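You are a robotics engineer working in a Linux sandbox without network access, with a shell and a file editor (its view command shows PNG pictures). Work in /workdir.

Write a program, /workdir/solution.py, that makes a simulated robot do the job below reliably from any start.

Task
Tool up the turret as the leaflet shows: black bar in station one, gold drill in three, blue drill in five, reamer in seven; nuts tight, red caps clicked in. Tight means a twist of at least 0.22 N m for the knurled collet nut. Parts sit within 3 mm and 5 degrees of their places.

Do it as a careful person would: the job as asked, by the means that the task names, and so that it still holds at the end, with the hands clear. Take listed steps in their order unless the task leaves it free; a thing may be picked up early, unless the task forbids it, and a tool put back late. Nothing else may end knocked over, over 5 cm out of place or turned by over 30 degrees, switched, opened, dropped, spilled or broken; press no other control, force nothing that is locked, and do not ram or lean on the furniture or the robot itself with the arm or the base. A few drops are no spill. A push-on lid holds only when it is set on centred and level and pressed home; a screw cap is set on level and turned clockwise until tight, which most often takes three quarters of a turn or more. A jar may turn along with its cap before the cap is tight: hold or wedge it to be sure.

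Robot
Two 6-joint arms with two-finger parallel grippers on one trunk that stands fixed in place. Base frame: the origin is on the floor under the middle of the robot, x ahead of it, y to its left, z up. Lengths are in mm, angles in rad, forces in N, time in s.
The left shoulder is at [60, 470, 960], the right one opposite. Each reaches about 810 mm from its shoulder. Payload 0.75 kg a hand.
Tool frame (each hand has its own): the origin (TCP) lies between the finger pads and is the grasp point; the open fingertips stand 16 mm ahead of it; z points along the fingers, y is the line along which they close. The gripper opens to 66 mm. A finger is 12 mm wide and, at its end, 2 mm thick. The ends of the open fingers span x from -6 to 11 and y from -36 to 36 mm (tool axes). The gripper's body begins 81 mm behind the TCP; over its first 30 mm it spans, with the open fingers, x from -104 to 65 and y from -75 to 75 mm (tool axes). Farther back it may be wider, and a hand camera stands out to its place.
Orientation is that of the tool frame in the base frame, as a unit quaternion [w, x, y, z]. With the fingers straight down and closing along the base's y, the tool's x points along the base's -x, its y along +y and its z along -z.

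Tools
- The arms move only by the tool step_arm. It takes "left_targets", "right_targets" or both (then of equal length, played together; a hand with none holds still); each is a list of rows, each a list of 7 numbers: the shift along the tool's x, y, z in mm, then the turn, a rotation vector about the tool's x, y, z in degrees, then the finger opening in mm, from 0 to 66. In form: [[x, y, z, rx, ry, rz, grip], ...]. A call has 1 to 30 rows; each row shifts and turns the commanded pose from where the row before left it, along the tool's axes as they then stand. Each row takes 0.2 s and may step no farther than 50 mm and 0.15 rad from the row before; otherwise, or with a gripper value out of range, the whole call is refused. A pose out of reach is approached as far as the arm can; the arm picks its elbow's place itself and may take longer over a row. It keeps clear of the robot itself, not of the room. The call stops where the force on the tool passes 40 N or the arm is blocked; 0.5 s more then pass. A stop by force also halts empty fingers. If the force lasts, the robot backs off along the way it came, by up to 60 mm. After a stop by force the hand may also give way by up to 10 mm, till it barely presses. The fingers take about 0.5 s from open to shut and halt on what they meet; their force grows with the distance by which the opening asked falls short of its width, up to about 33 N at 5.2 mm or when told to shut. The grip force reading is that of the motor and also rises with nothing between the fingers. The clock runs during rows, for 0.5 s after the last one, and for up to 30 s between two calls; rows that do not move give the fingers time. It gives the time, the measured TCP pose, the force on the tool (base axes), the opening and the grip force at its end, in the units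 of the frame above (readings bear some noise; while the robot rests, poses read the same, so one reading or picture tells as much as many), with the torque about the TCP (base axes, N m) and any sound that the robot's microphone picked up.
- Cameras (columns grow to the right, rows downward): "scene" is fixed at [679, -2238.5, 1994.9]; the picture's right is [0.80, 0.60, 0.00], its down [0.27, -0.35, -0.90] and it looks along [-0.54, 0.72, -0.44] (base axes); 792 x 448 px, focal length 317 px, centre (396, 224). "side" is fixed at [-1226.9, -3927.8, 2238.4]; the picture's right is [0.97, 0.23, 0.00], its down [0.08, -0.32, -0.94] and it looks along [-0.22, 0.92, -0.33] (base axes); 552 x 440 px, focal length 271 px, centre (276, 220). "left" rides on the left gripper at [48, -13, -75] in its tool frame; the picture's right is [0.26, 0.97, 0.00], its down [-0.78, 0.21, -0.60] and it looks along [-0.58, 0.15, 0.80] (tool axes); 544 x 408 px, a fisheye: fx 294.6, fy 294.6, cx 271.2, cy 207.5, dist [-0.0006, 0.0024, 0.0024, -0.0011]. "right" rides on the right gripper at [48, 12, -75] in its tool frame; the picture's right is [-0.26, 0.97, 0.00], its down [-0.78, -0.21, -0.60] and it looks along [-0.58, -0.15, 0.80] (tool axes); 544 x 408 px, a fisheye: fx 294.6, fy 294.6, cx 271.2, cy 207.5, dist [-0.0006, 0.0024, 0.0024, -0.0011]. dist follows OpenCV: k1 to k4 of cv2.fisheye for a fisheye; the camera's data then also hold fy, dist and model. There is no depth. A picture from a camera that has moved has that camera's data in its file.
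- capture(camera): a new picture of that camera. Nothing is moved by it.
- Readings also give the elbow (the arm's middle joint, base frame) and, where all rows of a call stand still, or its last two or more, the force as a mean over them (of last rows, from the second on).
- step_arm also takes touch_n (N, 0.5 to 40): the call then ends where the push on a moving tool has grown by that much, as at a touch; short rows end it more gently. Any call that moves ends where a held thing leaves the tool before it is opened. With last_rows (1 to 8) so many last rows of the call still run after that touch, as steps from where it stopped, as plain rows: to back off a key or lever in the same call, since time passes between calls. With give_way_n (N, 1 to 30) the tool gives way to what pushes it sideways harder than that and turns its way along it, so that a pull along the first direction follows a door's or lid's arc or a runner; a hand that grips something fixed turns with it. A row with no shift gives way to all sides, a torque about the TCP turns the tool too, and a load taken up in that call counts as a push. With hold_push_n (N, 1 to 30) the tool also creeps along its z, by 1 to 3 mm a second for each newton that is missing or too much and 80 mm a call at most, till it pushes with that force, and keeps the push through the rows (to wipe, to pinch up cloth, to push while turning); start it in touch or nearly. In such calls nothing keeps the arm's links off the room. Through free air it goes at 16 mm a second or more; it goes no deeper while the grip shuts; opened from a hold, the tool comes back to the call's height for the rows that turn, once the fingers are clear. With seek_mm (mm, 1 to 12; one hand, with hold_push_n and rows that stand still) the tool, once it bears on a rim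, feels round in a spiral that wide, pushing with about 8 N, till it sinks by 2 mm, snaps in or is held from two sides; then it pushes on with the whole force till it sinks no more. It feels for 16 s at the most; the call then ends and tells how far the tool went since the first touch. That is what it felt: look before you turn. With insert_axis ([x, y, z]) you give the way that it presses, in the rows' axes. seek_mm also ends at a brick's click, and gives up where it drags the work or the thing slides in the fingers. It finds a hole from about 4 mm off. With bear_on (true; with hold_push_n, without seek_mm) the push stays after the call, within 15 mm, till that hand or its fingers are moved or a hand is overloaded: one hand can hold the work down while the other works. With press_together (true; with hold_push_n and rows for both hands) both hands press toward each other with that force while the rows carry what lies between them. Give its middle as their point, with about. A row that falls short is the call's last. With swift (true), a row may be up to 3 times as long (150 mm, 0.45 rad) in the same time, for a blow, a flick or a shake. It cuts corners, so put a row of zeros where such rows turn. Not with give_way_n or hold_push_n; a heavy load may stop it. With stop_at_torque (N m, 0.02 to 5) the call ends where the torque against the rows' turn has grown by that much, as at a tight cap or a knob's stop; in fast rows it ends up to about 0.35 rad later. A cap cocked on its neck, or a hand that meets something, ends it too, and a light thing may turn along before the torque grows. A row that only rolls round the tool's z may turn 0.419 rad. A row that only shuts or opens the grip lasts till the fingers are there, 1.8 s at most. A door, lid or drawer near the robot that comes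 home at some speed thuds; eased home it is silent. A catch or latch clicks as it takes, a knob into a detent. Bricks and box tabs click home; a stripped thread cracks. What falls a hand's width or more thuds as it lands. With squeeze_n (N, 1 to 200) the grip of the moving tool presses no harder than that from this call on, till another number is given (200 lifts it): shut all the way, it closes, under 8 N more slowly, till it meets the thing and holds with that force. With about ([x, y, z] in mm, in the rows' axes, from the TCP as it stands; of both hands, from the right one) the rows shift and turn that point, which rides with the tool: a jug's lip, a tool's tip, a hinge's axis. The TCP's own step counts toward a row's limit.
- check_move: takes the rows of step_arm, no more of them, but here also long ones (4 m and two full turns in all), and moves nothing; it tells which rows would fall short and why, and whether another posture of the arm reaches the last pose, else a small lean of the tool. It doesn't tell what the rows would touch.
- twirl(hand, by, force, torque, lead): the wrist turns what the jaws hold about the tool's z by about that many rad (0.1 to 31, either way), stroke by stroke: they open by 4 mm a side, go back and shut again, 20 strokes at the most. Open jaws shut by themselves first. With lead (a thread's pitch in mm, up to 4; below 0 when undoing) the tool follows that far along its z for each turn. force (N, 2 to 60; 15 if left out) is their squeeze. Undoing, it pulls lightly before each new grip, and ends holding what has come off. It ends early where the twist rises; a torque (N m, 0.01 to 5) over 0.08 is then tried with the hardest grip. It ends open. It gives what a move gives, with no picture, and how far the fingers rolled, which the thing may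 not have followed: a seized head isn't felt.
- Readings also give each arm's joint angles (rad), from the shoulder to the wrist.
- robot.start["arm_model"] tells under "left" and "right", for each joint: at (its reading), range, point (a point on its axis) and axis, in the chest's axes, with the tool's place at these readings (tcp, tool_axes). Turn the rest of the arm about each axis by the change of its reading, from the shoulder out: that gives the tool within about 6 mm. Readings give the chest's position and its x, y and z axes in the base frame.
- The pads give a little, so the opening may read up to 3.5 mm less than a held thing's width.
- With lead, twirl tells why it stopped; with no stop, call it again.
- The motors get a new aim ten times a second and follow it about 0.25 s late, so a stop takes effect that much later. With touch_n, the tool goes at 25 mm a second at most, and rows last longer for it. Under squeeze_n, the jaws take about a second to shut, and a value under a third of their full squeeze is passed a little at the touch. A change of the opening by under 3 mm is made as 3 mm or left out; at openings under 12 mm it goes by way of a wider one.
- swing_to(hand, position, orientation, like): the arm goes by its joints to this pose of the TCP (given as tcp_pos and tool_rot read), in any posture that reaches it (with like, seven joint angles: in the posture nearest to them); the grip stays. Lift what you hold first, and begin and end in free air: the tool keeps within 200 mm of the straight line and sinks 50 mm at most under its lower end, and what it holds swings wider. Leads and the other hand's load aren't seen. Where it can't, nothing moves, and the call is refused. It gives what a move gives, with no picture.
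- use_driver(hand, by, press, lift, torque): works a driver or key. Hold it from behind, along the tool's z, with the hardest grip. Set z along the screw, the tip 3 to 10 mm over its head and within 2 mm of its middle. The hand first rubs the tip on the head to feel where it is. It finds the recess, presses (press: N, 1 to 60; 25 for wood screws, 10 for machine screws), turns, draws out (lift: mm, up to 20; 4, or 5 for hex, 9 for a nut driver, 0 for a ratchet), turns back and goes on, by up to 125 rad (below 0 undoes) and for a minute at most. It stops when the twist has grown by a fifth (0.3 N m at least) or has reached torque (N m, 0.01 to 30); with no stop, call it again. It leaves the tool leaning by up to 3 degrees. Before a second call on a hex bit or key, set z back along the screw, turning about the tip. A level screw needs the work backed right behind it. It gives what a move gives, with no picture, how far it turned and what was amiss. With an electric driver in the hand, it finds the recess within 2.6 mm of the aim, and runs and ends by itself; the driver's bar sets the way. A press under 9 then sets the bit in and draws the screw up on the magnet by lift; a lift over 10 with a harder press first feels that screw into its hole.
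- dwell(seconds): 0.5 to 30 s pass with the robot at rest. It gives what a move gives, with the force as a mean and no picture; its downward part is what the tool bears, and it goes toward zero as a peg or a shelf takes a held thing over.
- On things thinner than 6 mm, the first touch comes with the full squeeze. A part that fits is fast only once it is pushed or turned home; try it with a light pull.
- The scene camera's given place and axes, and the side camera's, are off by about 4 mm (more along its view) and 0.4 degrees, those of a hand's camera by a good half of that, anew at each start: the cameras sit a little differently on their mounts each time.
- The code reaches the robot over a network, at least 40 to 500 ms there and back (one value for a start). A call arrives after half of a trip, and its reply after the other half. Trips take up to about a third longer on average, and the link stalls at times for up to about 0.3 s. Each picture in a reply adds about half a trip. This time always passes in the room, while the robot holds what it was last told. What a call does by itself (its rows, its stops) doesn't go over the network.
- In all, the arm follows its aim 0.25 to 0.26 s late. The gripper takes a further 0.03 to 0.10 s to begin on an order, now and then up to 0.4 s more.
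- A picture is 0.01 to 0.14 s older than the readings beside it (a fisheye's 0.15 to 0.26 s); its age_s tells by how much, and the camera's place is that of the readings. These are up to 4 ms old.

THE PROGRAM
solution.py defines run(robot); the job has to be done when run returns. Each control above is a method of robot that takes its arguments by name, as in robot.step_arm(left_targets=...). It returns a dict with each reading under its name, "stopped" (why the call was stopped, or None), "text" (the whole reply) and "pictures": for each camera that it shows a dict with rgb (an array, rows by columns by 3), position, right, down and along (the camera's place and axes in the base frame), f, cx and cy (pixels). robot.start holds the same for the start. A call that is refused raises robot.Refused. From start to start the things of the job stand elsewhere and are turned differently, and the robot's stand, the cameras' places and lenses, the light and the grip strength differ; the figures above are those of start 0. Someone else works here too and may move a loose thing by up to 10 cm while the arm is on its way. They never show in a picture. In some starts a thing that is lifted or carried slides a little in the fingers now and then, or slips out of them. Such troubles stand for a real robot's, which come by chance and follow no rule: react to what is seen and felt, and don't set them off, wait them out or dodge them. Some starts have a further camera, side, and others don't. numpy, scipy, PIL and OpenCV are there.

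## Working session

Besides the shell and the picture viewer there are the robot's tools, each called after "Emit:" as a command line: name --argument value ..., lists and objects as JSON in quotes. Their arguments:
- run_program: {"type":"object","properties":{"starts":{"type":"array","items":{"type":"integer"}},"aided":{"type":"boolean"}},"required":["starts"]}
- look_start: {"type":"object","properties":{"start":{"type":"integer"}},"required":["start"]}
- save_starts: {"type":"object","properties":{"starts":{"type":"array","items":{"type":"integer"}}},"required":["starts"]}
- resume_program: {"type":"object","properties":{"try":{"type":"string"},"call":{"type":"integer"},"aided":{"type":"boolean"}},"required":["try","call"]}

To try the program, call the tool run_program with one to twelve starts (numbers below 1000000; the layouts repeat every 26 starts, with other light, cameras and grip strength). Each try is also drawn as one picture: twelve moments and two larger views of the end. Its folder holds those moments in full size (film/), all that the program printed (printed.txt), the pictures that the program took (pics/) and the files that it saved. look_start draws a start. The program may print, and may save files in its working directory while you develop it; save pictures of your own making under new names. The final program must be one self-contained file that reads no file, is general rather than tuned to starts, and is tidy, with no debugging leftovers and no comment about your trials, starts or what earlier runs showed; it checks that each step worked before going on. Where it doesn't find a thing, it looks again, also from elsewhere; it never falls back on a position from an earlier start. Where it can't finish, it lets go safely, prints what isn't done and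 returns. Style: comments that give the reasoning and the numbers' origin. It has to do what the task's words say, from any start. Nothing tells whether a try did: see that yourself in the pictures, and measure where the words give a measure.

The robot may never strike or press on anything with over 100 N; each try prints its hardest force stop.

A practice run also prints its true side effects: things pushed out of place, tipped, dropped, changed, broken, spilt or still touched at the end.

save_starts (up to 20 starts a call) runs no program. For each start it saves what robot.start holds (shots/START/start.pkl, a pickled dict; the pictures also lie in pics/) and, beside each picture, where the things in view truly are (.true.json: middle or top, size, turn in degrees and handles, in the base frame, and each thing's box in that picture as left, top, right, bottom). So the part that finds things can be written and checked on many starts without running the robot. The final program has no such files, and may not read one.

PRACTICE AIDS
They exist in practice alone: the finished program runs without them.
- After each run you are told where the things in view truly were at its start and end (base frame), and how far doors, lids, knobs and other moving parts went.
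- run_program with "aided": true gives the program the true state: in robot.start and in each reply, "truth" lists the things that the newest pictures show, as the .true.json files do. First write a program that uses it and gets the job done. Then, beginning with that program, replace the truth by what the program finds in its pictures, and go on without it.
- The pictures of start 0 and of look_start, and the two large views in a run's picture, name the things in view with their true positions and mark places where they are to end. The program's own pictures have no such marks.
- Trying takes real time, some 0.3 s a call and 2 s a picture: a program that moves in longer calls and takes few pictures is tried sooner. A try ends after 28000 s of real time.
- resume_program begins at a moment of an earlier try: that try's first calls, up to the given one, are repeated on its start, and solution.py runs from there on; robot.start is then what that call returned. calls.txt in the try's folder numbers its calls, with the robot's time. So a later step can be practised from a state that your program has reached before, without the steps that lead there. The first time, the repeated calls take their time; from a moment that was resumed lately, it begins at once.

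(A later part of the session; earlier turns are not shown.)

```bash
cd /workdir && cat src/g_find.py
```

```text
# ------------------------------------------------------------------------------ finding things
def colour_ratios(view, pixels):
    """At these pixels the logarithms of red over green, of green over blue, and of green."""
    red, green, blue = np.moveaxis(np.log(np.float32(sample(view.blurred, pixels)) + 6), -1, 0)
    return np.stack([red - green, green - blue, green], -1)


def has_colour(colour, ratios):
    """Sorts colour ratios, taken against those of the bench's wood, by the parts' materials."""
    redder, yellower, lighter = np.moveaxis(ratios, -1, 0)
    grey = (redder < -0.06) & (yellower < -0.1) & (yellower > -0.55)
    return {"red": redder > 0.45, "brass": (redder < 0.45) & (yellower > 0.22), "blue": yellower < -0.55,
            "black": grey & (lighter < -0.5),
            # Steel also mirrors the wood, so only about half of it looks grey.
            "steel": grey & (lighter > -0.85)}[colour]


class Backdrop:
    """What a view should show if the bench were bare, and where it shows something else."""

    def __init__(self, view, bench, solids, wood=None):
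        pixels = np.stack(np.meshgrid(np.arange(0.0, view.lens.width, 2), np.arange(0.0, view.lens.height, 2)), -1)
        ratios, free = colour_ratios(view, pixels), view.free[::2, ::2] > 0
        self.evidence = np.zeros(free.shape, np.float32)  # 1: something else, -1: bare, 0: cannot tell
        self.wood = wood  # the table's colour; the one handed in is for views that show too little of it
        stations = [station(n)[:2] for n in range(1, 9)]
        tops = [(TABLE, 0.0, [], 0), (OCTAGON, TURRET_TOP, stations, STATION_RADIUS)] + list(RACKS.values())
        for corners, top, holes, radius in tops:
            points = view.on_level(pixels, bench.p[2] + top)
            on = free & (Prism("top", bench, corners, -99, 99).distance(points) < -3)
            local = bench.inv()(points[on])[:, :2]
            plain = ~hidden(solids + view.blockers, view.camera.p, points[on] + 3 * UP, 2.0)
            for hole in holes:
                plain &= np.linalg.norm(local - hole, axis=1) > radius + 3
            if corners is OCTAGON:
                plain &= np.linalg.norm(local, axis=1) > HUB_RADIUS + 4
            on[on] = plain
            if on.sum() < 300:
                continue
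            usual = np.median(ratios[on], 0)
            off = ratios[on] - usual
            # Shadows keep the colour to within 0.05 and darken by 0.6 at most.
            self.evidence[on] = np.where((np.hypot(off[:, 0], off[:, 1]) > 0.12) | (off[:, 2] < -0.75), 1, -1)
            if corners is TABLE and (wood is None or (on.sum() > 1500 and norm((usual - wood)[:2]) < 0.1)):
                self.wood = usual


@lru_cache(maxsize=8)
def edge_field(view):
    """Each pixel's edge strength (0 to 1) and direction, as a vector of twice its angle."""
    dx, dy = (cv2.Sobel(view.image, cv2.CV_32F, *order, scale=1 / 8) for order in ((1, 0), (0, 1)))
    xx, yy, xy = (dx * dx).mean(2), (dy * dy).mean(2), (dx * dy).mean(2)
    weight = np.clip((np.sqrt(xx + yy) - 2) / 5, 0, 1) / (xx + yy + 1e-6) * view.free
    return cv2.GaussianBlur(np.dstack([(xx - yy) * weight, 2 * xy * weight]), (0, 0), 1.3)


def ground_grid(xs, ys):
    return np.stack([*np.meshgrid(xs, ys, indexing="ij"), np.zeros((len(xs), len(ys)))], -1)


def leaflet_place(views, bench):
    """The leaflet's place on the bench: the rectangle of its size where no view shows wood."""
    size = 2.0
    xs, ys = np.arange(90, 480, size), np.arange(-460, 460, size)
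    grid = bench(ground_grid(xs, ys))
    wood = np.zeros(grid.shape[:2], np.float32)
    for view in views:
        wood += (sample(view.backdrop.evidence, view.project(grid) / 2, cv2.INTER_NEAREST) < 0) & ~hidden(
            fixture_solids(bench), view.camera.p, grid + UP)
    wood = np.minimum(wood, 1)
    rim = outline(rectangle(0, LEAFLET_DEPTH, -LEAFLET_WIDTH / 2, LEAFLET_WIDTH / 2), 0, 1)
    rim = rim[rim.points[:, 0] < 0.6 * LEAFLET_DEPTH]
    places = ground_grid(np.arange(130, 300, 3.0), np.arange(-180, 180, 5.0)).reshape(-1, 3)
    best = None
    for angle in np.arange(-21, 22, 1.5) * DEG:
        turned = rim.moved(Pose(np.zeros(3), about_z(angle)))
        merit = 0
        for step in (-9, -3, 3, 9):
            cells = ((places[:, None] + turned.points + step * turned.side)[..., :2] - [xs[0], ys[0]]) / size
            merit = merit + np.sign(step) * sample(wood, cells[..., ::-1]).mean(1)
        if best is None or merit.max() > best[0]:
            best = merit.max(), Pose(places[merit.argmax()], about_z(angle))
    return best[1]


def level_under(points, bench):
    """The height over the table of the fixture, if any, that lies under each point."""
    level = np.zeros(points.shape[:-1])
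    for solid in fixture_solids(bench):
        if isinstance(solid, Prism):
            over = solid.distance(points * [1, 1, 0] + UP * (bench.p[2] + 1)) < 0
            level[over] = np.maximum(level[over], solid.high)
    return level


class Clutter:
    """Cells over the bench, rated by how well the views agree that something stands there."""

    def __init__(self, views, bench, solids):
        size = 4.0
        grid = bench(ground_grid(np.arange(-210, 400, size), np.arange(-590, 590, size)))
        grid[..., 2] += level_under(grid, bench)
        self.cells = grid + UP * np.array([5.0, 18.0, 34.0, 60.0])[:, None, None, None]
        total, count = np.zeros((2,) + self.cells.shape[:-1], np.float32)
        for view in views:
            evidence = sample(view.backdrop.evidence, view.project(self.cells) / 2, cv2.INTER_NEAREST)
            told = evidence != 0
            evidence[told] *= ~hidden(solids, view.camera.p, self.cells[told])
            total += evidence
            count += np.abs(evidence)
        self.merit = np.array([cv2.GaussianBlur(layer, (0, 0), 5 / size) for layer in np.maximum(total / (count + 1), 0)])

    def strike_off(self, solids):
        for solid in solids:
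            self.merit[solid.distance(self.cells) < 14] = 0

    def spots(self, most):
        """The best places, one by one."""
        for _ in range(most):
            if self.merit.max() < 0.1:
                return
            spot = self.cells[np.unravel_index(self.merit.argmax(), self.merit.shape)]
            self.merit[:, np.linalg.norm((self.cells[0] - spot)[..., :2], axis=-1) < 24] = 0
            yield spot


def views_of(point, views, solids, most=5):
    """The views that show the point and its surroundings best."""
    cloud = point + 20 * np.array([(0, 0, 0), (1, 0, 0), (-1, 0, 0), (0, 1, 0), (0, -1, 0), (0, 0, 1)])
    rated = []
    for view in views:
        share = (view.shows(cloud) & ~hidden(solids + view.blockers, view.camera.p, cloud + 3 * UP)).mean()
        if share > 0.4:
            rated.append((share ** 2 / norm(point - view.camera.p), view))
    return [view for _, view in sorted(rated, key=lambda pair: -pair[0])[:most]]


def part_edges(kind, pose, view, solids, spacing):
    edges = kind.edges(pose, view.camera.p, spacing)
    edges = edges[view.shows(edges.points)]
    return edges[~hidden(solids + view.blockers, view.camera.p, edges.points + 0.7 * UP, -0.3)]


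class Fit:
    """A part's pose as fitted to the edges in some views, and how well it suits them."""

    def __init__(self, kind, pose, doubt, views, solids, reaches=(5, 3, 2), start=None):
        """pose and doubt are what is known beforehand: the spread of the middle's place and of the turn."""
        self.kind, self.views = kind, views
        middle = Pose(UP * kind.length / 2)
        expected, fitted, prior = pose @ middle, (start or pose) @ middle, np.linalg.inv(doubt)
        for reach in reaches:
            found, rows = [], []
            for view in views:
                edges = part_edges(kind, fitted @ middle.inv(), view, solids, 2.0)
                offset, weight, gain, seen = find_edges(view, view.camera, edges, reach)
                found.append((offset, weight, seen))
                rows.append(np.hstack([gain, cross(edges.points - fitted.p, gain)]))
            (offset, weight, seen), rows = (np.concatenate(column) for column in zip(*found)), np.vstack(rows)
            step, self.information, _ = robust_step(rows, offset, weight, 0.4 * reach, prior, fitted.step_to(expected))
            fitted = fitted.nudged(step)
        self.pose, self.middle = fitted @ middle.inv(), fitted.p
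        self.count = int(seen.sum())
        # A few points in view agree with anything, so they count as so many misses more.
        self.agrees = agreement(offset - rows @ step, weight, seen) * self.count / (self.count + 12)
        self.solids = solids

    @cached_property
    def coloured(self):
        """From 0 to 1: whether the part's place has the part's colour."""
        core, found = self.pose(self.kind.core), []
        for view in self.views:
            shown = core[view.shows(core) & ~hidden(self.solids + view.blockers, view.camera.p, core, -0.5)]
            found.append(has_colour(self.kind.colour, colour_ratios(view, view.project(shown)) - view.backdrop.wood))
        found = np.concatenate(found)
        return min(1.0, found.sum() / (len(found) + 2) / {"steel": 0.45, "black": 0.6}.get(self.kind.colour, 0.75))

    @property
    def merit(self):
        return self.agrees * self.coloured


STANDING = np.diag(spread([2.5, 2.5, 0.3], 0.1) ** 2)


def credit(fit):
    """The merit of a loose part's fit. A poor view can make it seem to lean, so that takes better evidence."""
    return fit.merit - 0.1 * (math.cos(55 * DEG) < abs(fit.pose.R[2, 2]) < math.cos(0.5 * DEG))


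def fit_at_rest(kind, pose, views, bench, solids):
    """Fits a loose part as resting in the hole, or on the level surface, that it is close to."""
    def fit(start, doubt):
        return Fit(kind, start, doubt, views, solids, (7, 4, 3, 2))

    def over_ground(point):
        return UP * (point[2] - bench.p[2] - level_under(point[None], bench)[0])

    axis, middle = pose.R[:, 2], pose(UP * kind.length / 2)
    foot, tilt = middle - UP * kind.length / 2, math.acos(min(abs(axis[2]), 1.0))
    if tilt < 7 * DEG and not kind.stands:
        # It can only be in a hole, and that keeps it upright.
        return fit(Pose(foot), np.diag(spread([0.8, 0.8, 0.5], 0.5) ** 2))
    seat = min((bench(station(number)) - UP * SHANK for number in (1, 3, 5, 7)), key=lambda seat: norm(seat - pose.p))
    if tilt < 7 * DEG and kind.sections[0][1] == SHANK and norm(seat - pose.p) < 5:
        return fit(Pose(seat), np.diag(spread(0.4, 0.1) ** 2))
    low, doubt = kind.lowest(pose), np.diag(spread([2, 2, 1], 3) ** 2)
    if norm(over_ground(low)) < 6:
        rise = np.r_[UP, cross(low - middle, UP)]  # of the lowest point, for each shift and turn
        pose, doubt = pose.shifted(-over_ground(low)), np.linalg.inv(np.linalg.inv(doubt) + np.outer(rise, rise) / 0.3 ** 2)
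    fits = [fit(pose, doubt)]
    if kind.stands and tilt < 35 * DEG and norm(over_ground(foot)) < 6:
        fits.append(fit(kind.resting(UP * np.sign(axis[2]), foot - over_ground(foot)), STANDING))
    return max(fits, key=credit)


@lru_cache(maxsize=None)
def all_directions(count=130):
    """Directions spread evenly over the sphere, some 18 degrees apart."""
    z = np.linspace(-1, 1, count)
    return [math.sqrt(1 - h * h) * flat(2.39996 * k) + h * UP for k, h in enumerate(z)]


def search_part(kind, spot, directions, views, solids, bench, tries):
    """Tries the part near the spot with its axis in these directions; returns the best fits."""
    steps = np.arange(-21, 22, 3.0)
    support = float(level_under(spot[None], bench)[0])
    rated = []
    for axis in directions:
        # Upright it may stand in a hole; otherwise it rests on the table or on a fixture.
        levels = np.arange(support, -2, -3.5) if axis[2] == 1 else sorted({0.0, support})
        shifts = (ground_grid(steps, steps).reshape(-1, 1, 3) + np.outer(levels, UP)).reshape(-1, 3)
        pose = kind.resting(axis, np.r_[spot[:2], bench.p[2]])
        middle, merit, count = pose(UP * kind.length / 2), 0, 12
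        for view in views:
            edges = kind.edges(pose, view.camera.p, 5.0)
            edges = edges[~hidden(solids, view.camera.p, edges.points + UP * (support + 1))]
            pixels, normal, _ = edge_frames(view, view.camera, edges)
            # Over so small a range the whole outline just slides across the picture.
            slide = view.project(middle + shifts) - view.project(middle)
            field = sample(edge_field(view), pixels + slide[:, None], cv2.INTER_NEAREST)
            merit = merit + field[..., 0] @ (normal[:, 0] ** 2 - normal[:, 1] ** 2) + field[..., 1] @ (2 * normal.prod(1))
            count += len(edges)
        rated.append((merit.max() / count, pose.shifted(shifts[merit.argmax()])))
    doubt = np.diag(spread(4, 10) ** 2)
    return [Fit(kind, pose, doubt, views, solids, (4, 3, 2, 2)) for _, pose in sorted(rated, key=lambda pair: -pair[0])[:tries]]


def overlaps(kind, pose, solids):
    """Whether the part would run through another one."""
    return clearance(placed(kind.balls, pose), [solid for solid in solids if isinstance(solid, Rod)], 0.0) < -4


SURE = 0.53  # the merit of a part in its true pose is 0.6 to 0.85; that of anything else stays under 0.45


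def find_parts(wanted, views, bench, solids):
    """Finds as many of the wanted kinds as it can, where no solid is as yet; returns their fits.

    Most parts stand upright, which is quick to try. What is left over is then tried in any pose.
    """
    wanted, solids, found, doubtful = list(wanted), list(solids), [], []
    clutter = Clutter(views, bench, solids)
    clutter.strike_off(solid for solid in solids if isinstance(solid, Rod))

    def fits_at(spot, kinds, directions, tries):
        near = views_of(spot, views, solids)
        fits = [fit_at_rest(kind, fit.pose, views_of(fit.middle, views, solids) or near, bench, solids)
                for kind in dict.fromkeys(kinds) if near
                for fit in search_part(kind, spot, directions, near, solids, bench, tries) if fit.merit > SURE - 0.06]
        return [fit for fit in fits if fit.merit > SURE and not overlaps(fit.kind, fit.pose, solids)]

    def take_best(fits):
        if fits:
            best = max(fits, key=credit)
            found.append(best)
            wanted.remove(best.kind)
            solids.extend(best.kind.rods(best.pose))
            clutter.strike_off(best.kind.rods(best.pose))

    for spot in clutter.spots(50):
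        upright = fits_at(spot, wanted, [UP], 1)
        if not upright:
            doubtful.append(spot)
        elif not any(fit.merit > 0.65 and angle_between(fit.pose.R[:, 2], UP) < 8 * DEG for fit in upright):
            # A squat part on its side passes fairly well for one that stands.
            upright += fits_at(spot, [fit.kind for fit in upright], all_directions(), 6)
        take_best(upright)
    for spot in doubtful[:12]:
        if all(rod.distance(spot) > 10 for rod in solids if isinstance(rod, Rod)):
            take_best(fits_at(spot, wanted, all_directions(), 6))
    return found


def find_tools(wanted, slots, views, solids):
    """The fits of those tools that stand in one of the slots."""
    doubt, fits, found = np.diag(spread([1, 1, 0.5], 2) ** 2), [], []
    for pose in slots:
        near = views_of(pose(60 * UP), views, solids)
        fits += [Fit(kind, pose, doubt, near, solids, (3, 2)) for kind in wanted if near]
    for fit in sorted(fits, key=lambda fit: -fit.merit):
        if fit.merit > 0.35 and all(fit.kind is not other.kind and norm(fit.pose.p - other.pose.p) > 20 for other in found):
            found.append(fit)
    return found
```

```bash
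cd /workdir && cat src/h_eyes.py
```

```text
# ------------------------------------------------------------------------------------ looking
TABLE_HEIGHT = 740.0  # only to begin the search with; the pictures then give the true one
SEATED = np.diag(spread([0.8, 0.8, 0.4], 1.0) ** 2)
PRESENT = 0.33  # the least merit of a part that is looked for in one place only
PARKED = np.array([0.0, -0.55, 2.0, 0.0, 1.6, 0.0])


class Scout:
    """Takes pictures, and keeps the calibration and the list of parts up to date."""

    def __init__(self, rig):
        self.rig, self.calibration = rig, rig.calibration
        self.parts = []
        self.leaflet = Pose([190.0, 0, 0])  # until it is found: the hands keep high till then
        self.wood = {hand: None for hand in HANDS}
        self.calibrated = False
        self.looked_into = []  # the places from which a part has seemed to be gone

    @property
    def bench(self):
        return self.calibration.bench

    def solids(self, without=()):
        if not self.calibration.sightings:
            return []
        return room_solids(self.bench, self.leaflet) + [
            rod for part in self.parts if part.pose and part not in without for rod in part.solids()]

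    def travel(self, hand, goal, rest=0, without=()):
        self.rig.travel(hand, goal, self.solids(without), rest)

    def park(self, hand):
        if np.abs(self.rig.arms[hand].q - PARKED).max() > 0.1:
            self.travel(hand, PARKED)

    def fit_mount(self, view):
        """Finds from the fingers how the camera sits on the hand."""
        mount, edges = MOUNTS[view.hand], finger_edges(view.opening)
        view.mask_fingers(mount)
        doubt = np.diag(spread([2, 2, 3], 0.25) ** 2)
        fits = [fit_camera(view, mount, doubt, edges, (10, 6, 3, 2), mount.shifted(shift), masked=False)
                for shift in (np.zeros(3), *(2.5 * np.eye(3)), *(-2.5 * np.eye(3)))]
        mount, (information, _), agrees, _ = max(fits, key=lambda fit: fit[2])
        if agrees > 0.6:
            self.calibration.add_mount(view.hand, mount, information)

    def camera_from_turret(self, view):
        """A first pose for a camera that may be some degrees off, from the ring of stations."""
        calibration = self.calibration
        known = bool(calibration.sightings)
        found = find_turret(view, TURRET_TOP + (self.bench.p[2] if known else TABLE_HEIGHT))
        if found is None:
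            return None
        pixels, numbers, middle = found
        if not known:
            calibration.put_bench(middle - UP * TURRET_TOP)
        expected, doubt = calibration.predict(view.hand, view.q)
        points, prior, camera = self.bench(np.array([station(n) for n in numbers])), np.linalg.inv(doubt), expected
        for _ in range(8):
            seen = view.project(points, camera)
            J = np.stack([(view.project(points, camera.nudged(1e-4 * e)) - seen).ravel() / 1e-4 for e in np.eye(6)], 1)
            pull = J.T @ (pixels - seen).ravel() + prior @ camera.step_to(expected)
            camera = camera.nudged(np.linalg.solve(J.T @ J + prior, pull))
        return camera

    def look(self, hand):
        """Takes a picture and works out where the camera truly was."""
        calibration, view = self.calibration, self.rig.picture(hand)
        count = sum(sighting[0] == hand for sighting in calibration.sightings)
        if count < 3:
            self.fit_mount(view)
        mount = calibration.mounts[hand]
        view.mask_fingers(mount)
        view.place(calibration.predict(hand, view.q)[0], mount)
        start = self.camera_from_turret(view) if count < 3 else view.camera
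        if start is None:
            return view
        view.place(start, mount)
        expected, doubt = calibration.predict(hand, view.q)
        load = self.rig.arms[hand].load
        held = load.solids(view.tool @ load.grasp) if load else []
        view.blockers = [Balls("other arm", self.rig.balls(OTHER[hand]))]
        parts = [rod for part in self.parts if part.pose for rod in part.solids()]
        edges = visible_fixture_edges(view, self.bench, parts + held + view.blockers)
        if len(edges) >= 40:
            camera, evidence, agrees, _ = fit_camera(view, expected, doubt, edges,
                                                     (8, 6, 4, 3, 2) if count < 6 else (5, 3, 2), start)
            if agrees > 0.45:
                calibration.add(hand, view.q, camera, *evidence)
                view.place(camera, mount)
                view.anchored = True
        view.backdrop = Backdrop(view, self.bench, room_solids(self.bench, self.leaflet) + held, self.wood[hand])
        self.wood[hand] = view.backdrop.wood
        return view

    def for_arm(self, view, pose):
        """A pose seen in a view, as the arm's readings would have it: what they are still off by drops out."""
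        return self.calibration.tool(view.hand, view.q) @ view.tool.inv() @ pose

    def viewpoint(self, hand, target, distance, towards, lean):
        """The posture from which the target is seen clear of the fingers, if the arm has one."""
        mount, R = self.calibration.mounts[hand], aimed(towards, lean)
        sight = R @ mount.R @ unit([0.0, -0.27, 1.0])  # above the fingertips in the picture
        q = self.calibration.joints(hand, Pose(target - distance * sight - R @ mount.p, R))
        return q if usable(hand, q) else None

    def look_at(self, hand, target, distance, swing=0.0, leans=range(8, 70, 8)):
        """A picture of the target with the first of the leans that the arm can manage; None if there is none."""
        towards, solids = heading(target - SHOULDER[hand]) + MIRROR[hand] * swing, self.solids()
        for lean in leans:
            q = self.viewpoint(hand, target, distance, towards, lean * DEG)
            if q is not None and strain(q) < 3 and clearance(self.rig.balls(hand, q), solids) > 25:
                self.travel(hand, q, rest=1)
                return self.look(hand)
        return None

    def find_bench(self):
        """Looks for the turret from high up, then calibrates each arm on it from all round."""
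        for hand in HANDS:
            self.park(hand)
        for hand in HANDS:
            for x, y in ((480, 0), (480, -200), (400, 150), (620, -100)):
                guess = self.bench.p if self.calibration.sightings else np.array([x, MIRROR[hand] * y, TABLE_HEIGHT])
                view = self.look_at(hand, guess + UP * TURRET_TOP, 370, y / 1000, (12, 20, 28, 36))
                if view and view.anchored:
                    break
            else:
                raise Trouble("the turret was not found")
            for distance, swing, lean in ((330, -45, 15), (310, 40, 15), (300, 0, 45), (280, -70, 10), (280, 20, 0)):
                for share in (1.0, 0.5):
                    if self.look_at(hand, self.bench(UP * TURRET_TOP), distance, share * swing * DEG, range(lean, 50, 8)):
                        break
            self.park(hand)
        self.calibrated = True

    def survey(self, distance, swing):
        """Pictures of the whole table top, each place in three or more."""
        views = []
        for hand in HANDS:
            self.park(OTHER[hand])
            for row, y in enumerate((460, 280, 100)):
                for x in (-155, 20, 190)[::(-1) ** row]:
                    target = self.bench([x, -MIRROR[hand] * y, 0])
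                    views.append(self.look_at(hand, target, distance, swing))
        return [view for view in views if view]

    def round_turret(self):
        """Pictures of the turret from all the sides that the arms can see it from."""
        views = []
        for hand in HANDS:
            self.park(OTHER[hand])
            for swing in (-0.7, 0.0, 0.7):
                views.append(self.look_at(hand, self.bench(UP * 110), 290, swing, (40, 32, 24, 48, 16)))
        return [view for view in views if view]

    def find_leaflet(self, views):
        for view in views:
            view.backdrop = Backdrop(view, self.bench, fixture_solids(self.bench), self.wood[view.hand])
        self.leaflet = leaflet_place(views, self.bench)

    def find_loose(self, views, slots):
        """Finds the parts that are missing from the list; slots are the poses that tools may stand in."""
        for view in views:
            view.backdrop = Backdrop(view, self.bench, self.solids(), self.wood[view.hand])
        for fit in find_tools([kind for kind in self.missing() if kind in TOOLS], slots, views, self.solids()):
            self.parts.append(Part(fit.kind, fit.pose))
        for fit in find_parts(self.missing(), views, self.bench, self.solids()):
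            self.parts.append(Part(fit.kind, fit.pose))

    def missing(self):
        kinds = list(KIT)
        for part in self.parts:
            kinds.remove(part.kind)
        return kinds

    def refit(self, part, views, doubt):
        """Fits a part where it is believed to be."""
        return Fit(part.kind, part.pose, doubt, views, self.solids([part]), (7, 4, 3, 2))

    def is_gone(self, part, views):
        """Whether the views show that a part is no longer in its seat."""
        near = views_of(part.middle, views, self.solids([part]))
        fit = near and self.refit(part, near, SEATED)
        # Something unknown may hide it in some of the views, so a single good one is enough.
        return fit and fit.count > 80 and fit.merit < 0.2 and all(self.refit(part, [view], SEATED).merit < SURE for view in near)

    def confirm(self, part, views):
        """Makes sure that a loose part is where it was, and sharpens its pose."""
        kind, solids = part.kind, self.solids([part])
        fit, turned = (fit_at_rest(kind, pose, views, self.bench, solids) for pose in (part.pose, kind.end_for_end(part.pose)))
        if fit.merit < PRESENT:
            raise Trouble(f"the {kind.name} is not where it was")
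        if kind.stands and credit(turned) > credit(fit) + 0.06:
            raise Trouble(f"the {kind.name} is the other way round")
        part.pose = fit.pose

    def check_unmoved(self, view):
        """Someone else may have moved a part: where it stood, the view then shows the bare bench."""
        for part in self.parts:
            if part.step or not part.pose or any(norm(part.middle - spot) < 10 for spot in self.looked_into):
                continue
            core = part.pose(part.kind.core)
            bare = sample(view.backdrop.evidence, view.project(core) / 2, cv2.INTER_NEAREST) < 0
            if bare.mean() > 0.7 and (bare & ~hidden(self.solids([part]), view.camera.p, core)).mean() > 0.7:
                # Steel on a steel rack looks bare too, but there its colour is still right.
                fit = self.refit(part, [view], STANDING)
                if fit.agrees < PRESENT and fit.coloured < 0.3:
                    self.looked_into.append(part.middle)
                    raise Trouble(f"a {part.kind.name} has been moved")
```

```bash
cd /workdir && cat src/i_plan.py
```

```text
# ---------------------------------------------------------------------------- choosing a grasp
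BACK_OFF = 42.0  # from this far back along the fingers the hand has the part in view and is clear
LEG_COST = 7.0  # what setting a part down on the way and taking it anew counts against a plan


class Hold:
    """A way to hold a part: the hand, its lean against the part's axis and the height gripped.

    pad is the point of the tool that is put on the axis, 6 mm short of the fingertips as a rule.
    cost is what speaks against the hold wherever it is used.
    """

    def __init__(self, hand, lean, height, depth=10.0, cost=0.0):
        self.hand, self.lean, self.height, self.cost = hand, lean, height, cost
        self.pad = np.array([3.5, 0.0, depth])
        self.key = (hand, round(lean, 3), round(height, 1), round(depth, 1))

    @staticmethod
    def of(hand, grasp):
        """The hold that a part has with this pose in the tool."""
        axis = grasp.R[:, 2]
        height = (np.array([3.5, 0.0, 10.0]) - grasp.p) @ axis
        hold = Hold(hand, math.atan2(-axis[0], -axis[2]), height)
        hold.pad = grasp(UP * height)
        return hold

    def suits(self, kind):
        """Whether the pads lie on the part, and the rest of the hand is clear of it."""
        origin = Pose(np.zeros(3))
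        # Beyond the part's end, only pads that point down its side get hold of it.
        if self.height > kind.length - 1.5 and abs(self.lean) > (55 if self.height > kind.length else 95) * DEG:
            return False
        own = placed(hand_balls(self.hand, grip_width(kind, self.height) + 2), self.tool(origin, 0.0))
        return clearance(own, kind.rods(origin)) > -1.5

    def tool(self, pose, spin):
        """The tool's pose on a part, coming at it from the side that spin gives."""
        R = aimed(spin, self.lean)
        return pose @ Pose(UP * self.height - R @ self.pad, R)


class Mouth:
    """A narrow place on a part's way down: where its foot is then, and the part, if any, that forms it."""

    def __init__(self, point, part=None, guides=True):
        self.point, self.part = point, part
        self.guides = guides  # whether it leads the part on to its seat


def lift_to_clear(kind, pose, solids):
    """How far the part has to go up to be well clear of all round it; the arm sags by up to 10 mm."""
    balls = placed(kind.balls, pose)
    return 12.0 + next((up for up in range(10, 130, 5) if clearance(balls + [0, 0, up, 0], solids, 9.0) >= 9.0), 130)


class Site:
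    """A place where a part rests or is to rest, and the mouth, if any, that it has to pass to get there."""

    def __init__(self, kind, pose, solids, mouth=None, limit=math.inf):
        # A turned part looks the same from all sides. With its x axis in the upright plane, the
        # spins 0 and pi are those at which the fingers close level.
        self.pose = Pose(pose.p, along(pose.R[:, 2]))
        self.kind, self.solids, self.mouth = kind, solids, mouth
        self.limit = limit  # the most that a hold and the way to come at the site with it may cost
        self.options = {}

    @cached_property
    def lift(self):
        return lift_to_clear(self.kind, self.pose, self.solids)

    def nearby(self, reach):
        return [solid for solid in self.solids if norm(solid.centre - self.pose.p) < solid.reach + reach]


def backed_off(tool, distance=BACK_OFF, steep=False):
    """The tool drawn back along the fingers or, if steep, straight up."""
    return tool.shifted(distance * (UP if steep else -tool.R[:, 2]))


def grip_width(kind, height):
    """The widest that the part is under pads at that height."""
    return 2 * max(kind.radius_at(z) for z in np.clip(height + np.array([-3, 0, 3]), 0, kind.length))


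def jaw_rooms(kind, height):
    """Openings for coming at a part: with 8 mm to spare on each side, or less where it is crowded."""
    return [min(OPEN, grip_width(kind, height) + spare) for spare in (16, 8, 5)]


def ill_repute(rig, hold, site):
    """What speaks against a hold where one much like it has gone wrong."""
    return 5.0 * sum(norm(place - site.pose.p) < 8 and other.hand == hold.hand and abs(other.height - hold.height) < 3
                     and abs(other.lean - hold.lean) < 15 * DEG for place, other in rig.setbacks)


class Approach:
    """How a hand comes at a site: from which side, and with the jaws how far open.

    With something close behind the hand, it comes and goes steeply, not along the fingers.
    """

    def __init__(self, cost, spin, opening, steep):
        self.cost, self.spin, self.opening, self.steep = cost, spin, opening, steep


def postures_for(rig, hand, poses):
    """The postures for poses that follow each other, or None if the arm cannot take them all."""
    postures = []
    for pose in poses:
        q = rig.calibration.joints(hand, pose)
        if not usable(hand, q) or (postures and np.abs(q - postures[0]).max() > 0.9):
            return None
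        postures.append(q)
    return postures


def best_approach(rig, hold, site):
    """The best way to come at a site with this hold, or None."""
    if hold.key in site.options:
        return site.options[hold.key]
    hand, reachable = hold.hand, []
    outward = unit(site.pose.p - SHOULDER[hand])
    for spin in np.arange(0, 360, 5 if site.mouth or abs(site.pose.R[2, 2]) < 0.8 else 10) * DEG:
        tool = hold.tool(site.pose, spin)
        if tool.R[2, 2] > 0.05 or abs(tool.R[2, 1]) > 0.55 or tool.R[:, 2] @ outward < -0.55:
            continue
        for steep in (False, True):
            postures = postures_for(rig, hand, [tool, tool.shifted(UP * site.lift), backed_off(tool, steep=steep)])
            if not postures:
                break
            effort = max(strain(q, site.kind.mass) for q in postures) + 4 * abs(tool.R[2, 1]) + 3 * steep
            reachable.append((effort, spin, steep, tool, postures[0]))
    best, limit, solids = None, site.limit - hold.cost, site.nearby(330)
    for effort, spin, steep, tool, q in sorted(reachable, key=lambda option: option[0]):
        for rank, opening in enumerate(jaw_rooms(site.kind, hold.height)):
            cost, own = effort + 4 * rank + ill_repute(rig, hold, site), hand_balls(hand, opening)
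            if cost >= limit or clearance(placed(own, tool), solids, 1.0) < 0.5:
                continue
            # The fingertips end just over what the part stands on; the room to the sides is what counts.
            rising = [placed(own, tool.shifted(UP * up)) for up in (6, site.lift / 2, site.lift)]
            leaving = [placed(own, backed_off(tool, distance, steep)) for distance in (BACK_OFF / 2, BACK_OFF)]
            gap = clearance(np.vstack(rising + leaving + [link_balls(links(hand, q)[1])]), solids, 7.0)
            cost += 2.5 * (7.0 - gap)
            if gap > 1.0 and cost < limit and not (steep and clearance(np.vstack(leaving), site.kind.rods(site.pose)) < 1):
                best, limit = Approach(cost, spin, opening, steep), cost
    site.options[hold.key] = best
    return best


class Leg:
    """One carry: a hold that suits both the site it starts from and the one it ends at."""

    def __init__(self, cost, hold, source, target, taking):
        self.cost, self.hold, self.source, self.target, self.taking = cost, hold, source, target, taking


@lru_cache(maxsize=None)
def holds_of(kind):
    """All holds, best first.

    At a lean of about 30 degrees the camera sees both the part's foot and the hole under it. The
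    grip by the very tips is for thin things that lie flat.
    """
    holds = [Hold(hand, lean * DEG, height, depth, abs(lean - 30) * 3 * DEG + 4 * (lean < 10) + 2 * rank + 5 * (depth > 10))
             for lean in range(-150, 151, 10) for rank, height in enumerate(kind.grips) for hand in HANDS
             for depth in ((10.0, 13.2) if kind in TOOLS and not rank else (10.0,))]
    return sorted((hold for hold in holds if hold.suits(kind)), key=lambda hold: hold.cost)


def best_leg(rig, source, target, limit=math.inf):
    """The best single carry between two sites that costs less than the limit, or None."""
    best = None
    for hold in holds_of(source.kind):
        if hold.cost >= limit:
            break
        # The site that has been asked about more often has the answer at hand.
        first, second = sorted((source, target), key=lambda site: -len(site.options))
        one = best_approach(rig, hold, first)
        two = one and hold.cost + one.cost < limit and best_approach(rig, hold, second)
        if two and hold.cost + one.cost + two.cost < limit:
            limit = hold.cost + one.cost + two.cost
            best = Leg(limit, hold, source, target, source.options[hold.key])
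    return best


def free_places(bench, solids, room, lying):
    """Level places with that much room round them, well apart, those nearest to both arms first."""
    points = bench(ground_grid(np.arange(-180, 200, 10.0), np.arange(-540, 541, 10.0))).reshape(-1, 3)
    level = level_under(points, bench)
    points[:, 2] += level
    ring = np.array([flat(a) for a in np.arange(8) * math.pi / 4])
    good = (level_under(points[:, None] + 24 * ring, bench) == level[:, None]).all(1) & (level < (1 if lying else 50))
    for _, _, holes, radius in RACKS.values():
        for hole in holes:
            good &= np.linalg.norm((points - bench([*hole, 0]))[:, :2], axis=1) > radius + 22
    for solid in solids:
        for height in (12.0, 45.0):
            under = isinstance(solid, Prism) and solid.name in ("table", *RACKS)
            good &= (solid.distance(points + UP * height) > room) | (under and solid.high <= level)
    points, places = points[good], []
    while len(points):
        farthest = np.max([np.linalg.norm(points - shoulder, axis=1) for shoulder in SHOULDER.values()], 0)
        places.append(points[farthest.argmin()])
        points = points[np.linalg.norm(points - places[-1], axis=1) > 75]
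    return places


def standing_rests(kind, bench, solids, slots):
    """Sites where the part can be stood on the way; a slender one needs a slot (mouth and depth) for that."""
    if not kind.stands:
        sites = [Site(kind, Pose(mouth.point - UP * depth), solids, mouth) for mouth, depth in slots]
        return [site for site in sites if clearance(np.array([[*(site.mouth.point + 12 * UP), 1]]), solids) > 1]
    return [Site(kind, Pose(place), solids) for place in free_places(bench, solids, kind.radius + 20, False)[:10]]


def lying_rests(kind, bench, solids):
    return [Site(kind, kind.resting(kind.lying_axis(a * DEG), place), solids)
            for place in free_places(bench, solids, kind.length / 2 + 22, True)[:9] for a in range(0, 360, 30)]


def taking_cost(rig, site):
    """What speaks against the best way to take a part from the site."""
    least = math.inf
    for hold in holds_of(site.kind):
        approach = hold.cost < least and best_approach(rig, hold, site)
        least = min(least, hold.cost + approach.cost) if approach else least
    return least


def first_leg(rig, source, target, slots, limit=math.inf):
    """The cost of the best way from source to target, and its first carry; or None.

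    Where no one hold suits both sites, the part is set down on the way: upright to change hands,
    lying to be turned round or over.
    """
    kind, bench = source.kind, rig.calibration.bench
    leg = best_leg(rig, source, target, limit)
    best = leg and (leg.cost, leg)

    def bound():
        return best[0] if best else limit

    if bound() < LEG_COST + 2 or taking_cost(rig, source) > bound():
        return best
    standing = standing_rests(kind, bench, source.solids, slots)
    onward = {site: best_leg(rig, site, target, bound() - LEG_COST) for site in standing}
    for site in standing:
        leg = onward[site] and best_leg(rig, source, site, bound() - LEG_COST - onward[site].cost)
        if leg:
            best = leg.cost + LEG_COST + onward[site].cost, leg
    if bound() < 25 or angle_between(source.pose.R[:, 2], UP) < 30 * DEG:
        return best
    standing = sorted((site for site in standing if onward[site]), key=lambda site: onward[site].cost)[:3]
    for site in lying_rests(kind, bench, source.solids):
        leg = best_leg(rig, source, site, bound() - LEG_COST - 2)
        for end, rest in [(target, 0.0)] + [(via, LEG_COST + onward[via].cost) for via in standing] if leg else []:
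            second = best_leg(rig, site, end, bound() - LEG_COST - leg.cost - rest)
            if second:
                best = leg.cost + LEG_COST + second.cost + rest, leg
    return best


DIP = 18.0  # how deep a tool goes into the bore of a part that it drags


def best_drag(rig, leg, source, limit):
    """The best place that a straight drag can bring the part to; None if taking it there costs more than the limit.

    The leg brings the tool from its slot into the part; afterwards the tool will be back there.
    """
    kind, pose, hand, best = source.kind, source.pose, leg.hold.hand, None
    later = source.solids + leg.source.kind.rods(leg.source.pose)
    tool = leg.hold.tool(leg.target.pose, leg.target.options[leg.hold.key].spin)
    balls = np.vstack([placed(hand_balls(hand, 12), tool), placed(kind.balls, pose.shifted(8 * UP))])
    room = clearance(balls, source.solids, 7.0) - 1
    for towards in np.arange(24) * 15 * DEG:
        for way in range(10, 161, 10):
            shift = way * flat(towards)
            if (way / 100 > limit or clearance(balls + [*shift, 0], source.solids, room) < room
                    or not usable(hand, rig.calibration.joints(hand, tool.shifted(shift)))):
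                break
            cost = math.inf if way % 30 else way / 100 + taking_cost(rig, Site(kind, pose.shifted(shift), later))
            if cost < limit:
                limit, best = cost, pose.p + shift
    return best
```

```bash
cd /workdir && cat src/k_job.py
```

```text
# ------------------------------------------------------------------------------------ the job
class Step:
    """One part's place in the turret: how deep its foot goes into the station, or into an earlier part."""

    def __init__(self, kind, number, depth, into=None, over=None):
        self.kind, self.number, self.depth, self.into, self.over = kind, number, depth, into, over
        self.part = None
        self.done = self.clicked = False
        self.failures = 0

    def __str__(self):
        return f"the {self.kind.name} of station {self.number}"

    @property
    def ready(self):
        return all(step.done for step in (self.into, self.over) if step)

    def mouth(self, bench):
        if self.into is None:
            return Mouth(bench(station(self.number)))
        below = self.into.part
        return Mouth((below.pose if below else self.into.pose(bench))(UP * self.into.kind.length), below)

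    def pose(self, bench):
        return Pose(self.mouth(bench).point - UP * self.depth)

    def is_home(self, bench, pose):
        """Whether a part with this pose is down in its seat; a nut may also be anywhere on its thread."""
        height = pose.p[2] - self.pose(bench).p[2]
        return -2.2 - THREAD_LENGTH * (self.kind is NUT) < height < 2.2

    def accept(self, part):
        self.part, part.step = part, self

    def site(self, bench, solids):
        mouth = self.mouth(bench)
        if self.over:
            # The nut is narrowest at its top, which meets the tool's end when the foot is this far past it.
            mouth = Mouth(self.over.part.pose(UP * (self.over.kind.length - 20)), self.over.part, guides=False)
        return Site(self.kind, self.pose(bench), solids, mouth)


def leaflet_steps():
    """The steps in the leaflet's order. The depths are those of the parts' shanks and bores."""
    caps = [Step(CAP, number, 14.5) for number in (2, 4, 6, 8)]
    holders = [Step(COLLET_HOLDER, number, SHANK) for number in (7, 3)]
    collets = [Step(COLLET, holder.number, 25.0, holder) for holder in holders]
    tools = [Step(kind, collet.number, 38.0, collet) for kind, collet in zip((REAMER, GOLD_DRILL), collets)]
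    nuts = [Step(NUT, holder.number, 3.0, holder, tool) for holder, tool in zip(holders, tools)]
    borers = [Step(BORING_HOLDER, number, SHANK) for number in (5, 1)]
    sleeves = [Step(SLEEVE, borer.number, 29.0, borer) for borer in borers]
    bars = [Step(kind, sleeve.number, 39.0, sleeve) for kind, sleeve in zip((BLUE_DRILL, BLACK_BAR), sleeves)]
    return caps + holders + collets + tools + nuts + borers + sleeves + bars


MOST_FAILURES = 7
AWKWARD = 7.0  # a cost above this means a stretched arm or little room


class Job:
    def __init__(self, robot):
        self.rig = Rig(robot)
        self.scout = Scout(self.rig)
        self.steps = leaflet_steps()
        self.carry = None
        self.lost = 0  # parts that a thorough search has not brought to light
        self.stocktakings = 0

    @property
    def loose(self):
        return [part for part in self.scout.parts if not part.step]

    @property
    def slots(self):
        """Holes for a tool to stand in, as mouth and depth: its rack's, and collets and sleeves that are empty."""
        bench, depth = self.scout.bench, RACKS["tool rack"][1] - TOOL_SLOTS[0][2]
        return [(Mouth(bench(slot + UP * depth)), depth) for slot in TOOL_SLOTS] + [
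            (step.mouth(bench), step.depth) for step in self.steps if step.kind in TOOLS and step.ready and not step.part]

    def source(self, part, more=()):
        return Site(part.kind, part.pose, self.scout.solids([part]) + list(more))

    def fit_at(self, step, views, highest):
        """The best fit of the step's part on its axis, from its seat up to that much higher."""
        pose, solids = step.pose(self.scout.bench), self.scout.solids([step.part, self.carry and self.carry.part])
        doubt = np.diag(spread([0.8, 0.8, 2.0], 1.0) ** 2)
        fits = [Fit(step.kind, pose.shifted(UP * up), doubt, views, solids)
                for up in np.arange(-THREAD_LENGTH * (step.kind is NUT), highest, 3.0)]
        return max(fits, key=lambda fit: fit.merit + 0.08 * step.is_home(self.scout.bench, fit.pose))

    def review(self, views):
        """Brings what is known about the turret up to date."""
        scout = self.scout
        for step in reversed(self.steps):
            # What lies under another part hardly shows, but it is there as long as that one is.
            covered = any(other.part and step in (other.into, other.over) for other in self.steps)
            if step.part and not covered and scout.is_gone(step.part, views):
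                scout.parts.remove(step.part)
                step.part, step.done = None, False
        for step in self.steps:
            if step.ready and not step.part and step.kind in scout.missing():
                near = views_of(step.mouth(scout.bench).point + 10 * UP, views, scout.solids())
                fit = near and self.fit_at(step, near, step.depth + 6)
                if fit and fit.merit > SURE:
                    scout.parts.append(Part(step.kind, fit.pose))
                    if step.is_home(scout.bench, fit.pose) and (step.clicked or step.kind is not CAP):
                        step.accept(scout.parts[-1])

    def take_stock(self):
        """Finds all the parts anew; while some are missing, it looks again from elsewhere."""
        scout, views, self.carry = self.scout, [], None
        self.stocktakings += 1
        for distance, swing in ((320, 0.25 * (self.stocktakings % 3 - 1)), (270, 0.5), (250, -0.5)):
            views += scout.survey(distance, swing)
            scout.find_leaflet(views)
            scout.parts = [part for part in scout.parts if part.step]
            self.review(views)
            scout.find_loose(views, [Pose(mouth.point - UP * depth) for mouth, depth in self.slots])
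            if len(scout.missing()) <= self.lost:
                break
        self.lost = len(scout.missing())

    def best_way(self, parts, site_for):
        """The cheapest way for one of the parts to its site: cost, first carry, part and site; or None."""
        best = None
        for part in parts:
            site = site_for(part)
            way = first_leg(self.rig, self.source(part), site, self.slots, best[0] if best else math.inf)
            best = (*way, part, site) if way else best
        return best

    def move(self, part, leg):
        self.carry = Carry(self.scout, part, leg.hold)
        self.carry.take(leg.source, leg.taking)
        self.carry.put(leg.target, leg.target.options[leg.hold.key])

    def set_aside(self, part, neighbour=None):
        """Moves a part to where it can still be taken when the turret is complete, and the neighbour too."""
        bench, best = self.scout.bench, None
        source = self.source(part)
        built = [rod for step in self.steps if step.kind is not part.kind for rod in step.kind.rods(step.pose(bench))]
        for site in standing_rests(part.kind, bench, source.solids + built * part.kind.stands, self.slots):
            later = taking_cost(self.rig, site)
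            if neighbour and later < AWKWARD:
                solids = self.scout.solids([part, neighbour]) + part.solids(site.pose)
                later = max(later, taking_cost(self.rig, Site(neighbour.kind, neighbour.pose, solids)) / 2)
            way = later < AWKWARD and norm(site.pose.p - part.pose.p) > 20 and first_leg(
                self.rig, source, site, [], best[0] - later if best else math.inf)
            best = (way[0] + later, way[1]) if way else best
        if best:
            self.move(part, best[1])
        return bool(best)

    def drag(self, part, cost, limit):
        """Drags a part over the table to where taking it costs less, with a tool dipped into its bore.

        The limit is on the cost of reaching it with the tool. Returns whether the part was dragged.
        """
        scout = self.scout
        if not part.kind.bore or part.pose.R[2, 2] < 0.99 or abs(part.pose.p[2] - scout.bench.p[2]) > 1:
            return False
        dipped = Pose(part.pose(UP * (part.kind.length - DIP)))
        for _ in range(3):
            way = self.best_way([stick for stick in self.loose if stick.kind in TOOLS],
                                lambda stick: Site(stick.kind, dipped, scout.solids([stick]), limit=limit))
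            if way is None:
                break
            _, leg, stick, site = way
            if leg.target is not site:
                self.move(stick, leg)
                continue
            end = best_drag(self.rig, leg, Site(part.kind, part.pose, scout.solids([part, stick])), cost - LEG_COST)
            if end is None:
                break
            self.carry = Carry(scout, stick, leg.hold)
            self.carry.take(leg.source, leg.taking)
            self.carry.bring_over(site, site.options[leg.hold.key])
            self.carry.drag(part, end)
            self.carry.put_away(self.slots)
            return True
        return False

    def draw_near(self):
        """Parts behind the turret can only be got at while it is still low, so they are seen to early."""
        for part in self.loose:
            cost = taking_cost(self.rig, Site(part.kind, part.pose, self.scout.solids(self.loose)))
            if cost > 2 * AWKWARD:
                self.drag(part, cost, AWKWARD + 1)

    def candidates(self, step):
        """The loose parts that a step can use. One that is already part of the way in is the one to go on with."""
        parts, place = [part for part in self.loose if part.kind is step.kind], step.pose(self.scout.bench).p
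        return [part for part in parts if norm((part.middle - place)[:2]) < 8] or parts

    def make_way(self, step):
        """Moves aside the parts that lie on the step's place, or that it would put out of reach."""
        pose = step.pose(self.scout.bench)
        balls, rods = placed(step.kind.balls, pose), step.kind.rods(pose)
        for part in self.loose:
            if self.candidates(step) == [part]:
                continue
            if min(clearance(balls + [0, 0, up, 0], part.solids()) for up in (0, 20, 40)) < 4:
                if not self.set_aside(part):
                    raise Trouble(f"a {part.kind.name} is in the way")
            elif norm((part.middle - pose.p)[:2]) < 230 and part.kind.stands:
                after = taking_cost(self.rig, self.source(part, rods))
                if after > AWKWARD and after > taking_cost(self.rig, self.source(part)) + 0.5:
                    self.set_aside(part)

    def uncover(self, part):
        """Makes a part easier to take, by moving a neighbour or dragging it off; returns whether it could."""
        cost = taking_cost(self.rig, self.source(part))
        for other in sorted(self.loose, key=lambda other: norm(other.middle - part.middle))[1:6]:
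            freed = taking_cost(self.rig, Site(part.kind, part.pose, self.scout.solids([part, other])))
            if other.kind.stands and freed + LEG_COST < cost and self.set_aside(other, part):
                return True
        return cost > 2 * AWKWARD and self.drag(part, cost, math.inf)

    def fetch(self, step):
        """Brings the handiest part of its kind to the step's place."""
        scout = self.scout
        for _ in range(5):
            best = self.best_way(self.candidates(step), lambda part: step.site(scout.bench, scout.solids([part])))
            if (best is None or best[0] > 2 * LEG_COST) and any(map(self.uncover, self.candidates(step))):
                continue
            if best is None:
                raise Trouble("there is no way to fetch it")
            _, leg, part, target = best
            try:
                self.move(part, leg)
            finally:
                if self.carry.site is target:
                    step.clicked = self.carry.clicked
            if leg.target is target:
                return part
        raise Trouble("it is still on its way")

    def screw_on(self, step):
        scout, seat = self.scout, step.pose(self.scout.bench).shifted(-UP * THREAD_LENGTH)
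        fit = self.fit_at(step, run_down(scout, step.part, seat), 13)
        step.part.pose = fit.pose
        if fit.merit < PRESENT or fit.pose.p[2] > seat.p[2] + 2.5:
            raise Trouble("it has not come down its thread")
        tighten(scout, step.part, seat)

    def do(self, step):
        scout = self.scout
        if step.part is None:
            # The right hand can pass a tool to the left one only once there is a collet to stand it in.
            if step.failures < 2 and (step is self.steps[0] or step.kind in TOOLS):
                self.draw_near()
            self.make_way(step)
            part = self.fetch(step)
            fit = self.fit_at(step, [scout.look(self.carry.hand)], 13)
            part.pose = fit.pose
            if fit.merit < PRESENT or not step.is_home(scout.bench, fit.pose):
                raise Trouble("it is not seen in its seat")
            if step.kind is CAP and not step.clicked:
                raise Trouble("it has not clicked in")
            step.accept(part)
        if step.kind is NUT:
            self.screw_on(step)
        step.done = True

    def free_hand(self, hand):
        """Puts down what the hand holds, or lets go of what it grips."""
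        rig, arm = self.rig, self.rig.arms[hand]
        for _ in range(3):
            if arm.load and self.carry.holds:
                try:
                    self.carry.put_away(self.slots)
                except Trouble as trouble:
                    rig.note_setback()
                    print(f"Putting down the {self.carry.kind.name}: {trouble}.")
        if arm.load and self.carry.holds:
            self.carry.lower(self.scout.bench.p[2])
        if arm.load or arm.grip == 0:
            let_go(rig, hand, arm.opening + 14, bool(self.carry and self.carry.approach and self.carry.approach.steep))

    def withdraw(self):
        """Gets both hands empty and out of the way; returns whether that worked."""
        for attempt in range(4):
            try:
                for hand in HANDS:
                    self.free_hand(hand)
                for hand in HANDS[::(-1) ** attempt]:
                    if attempt > 1:
                        self.rig.glide(hand, backed_off(self.rig.tool(hand), 15).shifted(15 * UP), rest=1)
                    self.scout.park(hand)
                return True
            except Trouble as trouble:
                print(f"Withdrawing: {trouble}.")
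        return False

    def work(self):
        """Does the steps in their order. After any trouble the whole bench is looked over again."""
        known, checked, mishaps = False, False, 0
        while mishaps < 6:
            step = None
            try:
                if not self.scout.calibrated:
                    self.scout.find_bench()
                if not known:
                    self.take_stock()
                    known = True
                # A step that keeps failing waits for the others; they may clear the way for it.
                step = min((step for step in self.steps if step.ready and not step.done and step.failures < MOST_FAILURES),
                           key=lambda step: step.failures // 4, default=None)
                if step:
                    checked = False
                    self.do(step)
                elif checked:
                    return
                else:
                    checked, self.carry = True, None
                    self.review(self.scout.round_turret())
                    known = len(self.scout.missing()) <= self.lost
            except Trouble as trouble:
                print(f"At {step}: {trouble}." if step else f"Looking round: {trouble}.")
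                if step:
                    step.failures += 1
                else:
                    mishaps += 1
                known = False
                self.rig.note_setback()
                mishaps += not self.withdraw()


def run(robot):
    job = Job(robot)
    job.work()
    job.withdraw()
    left = [str(step) for step in job.steps if not step.done]
    print("Not done: " + "; ".join(left) + "." if left else "The turret is tooled up.")
```

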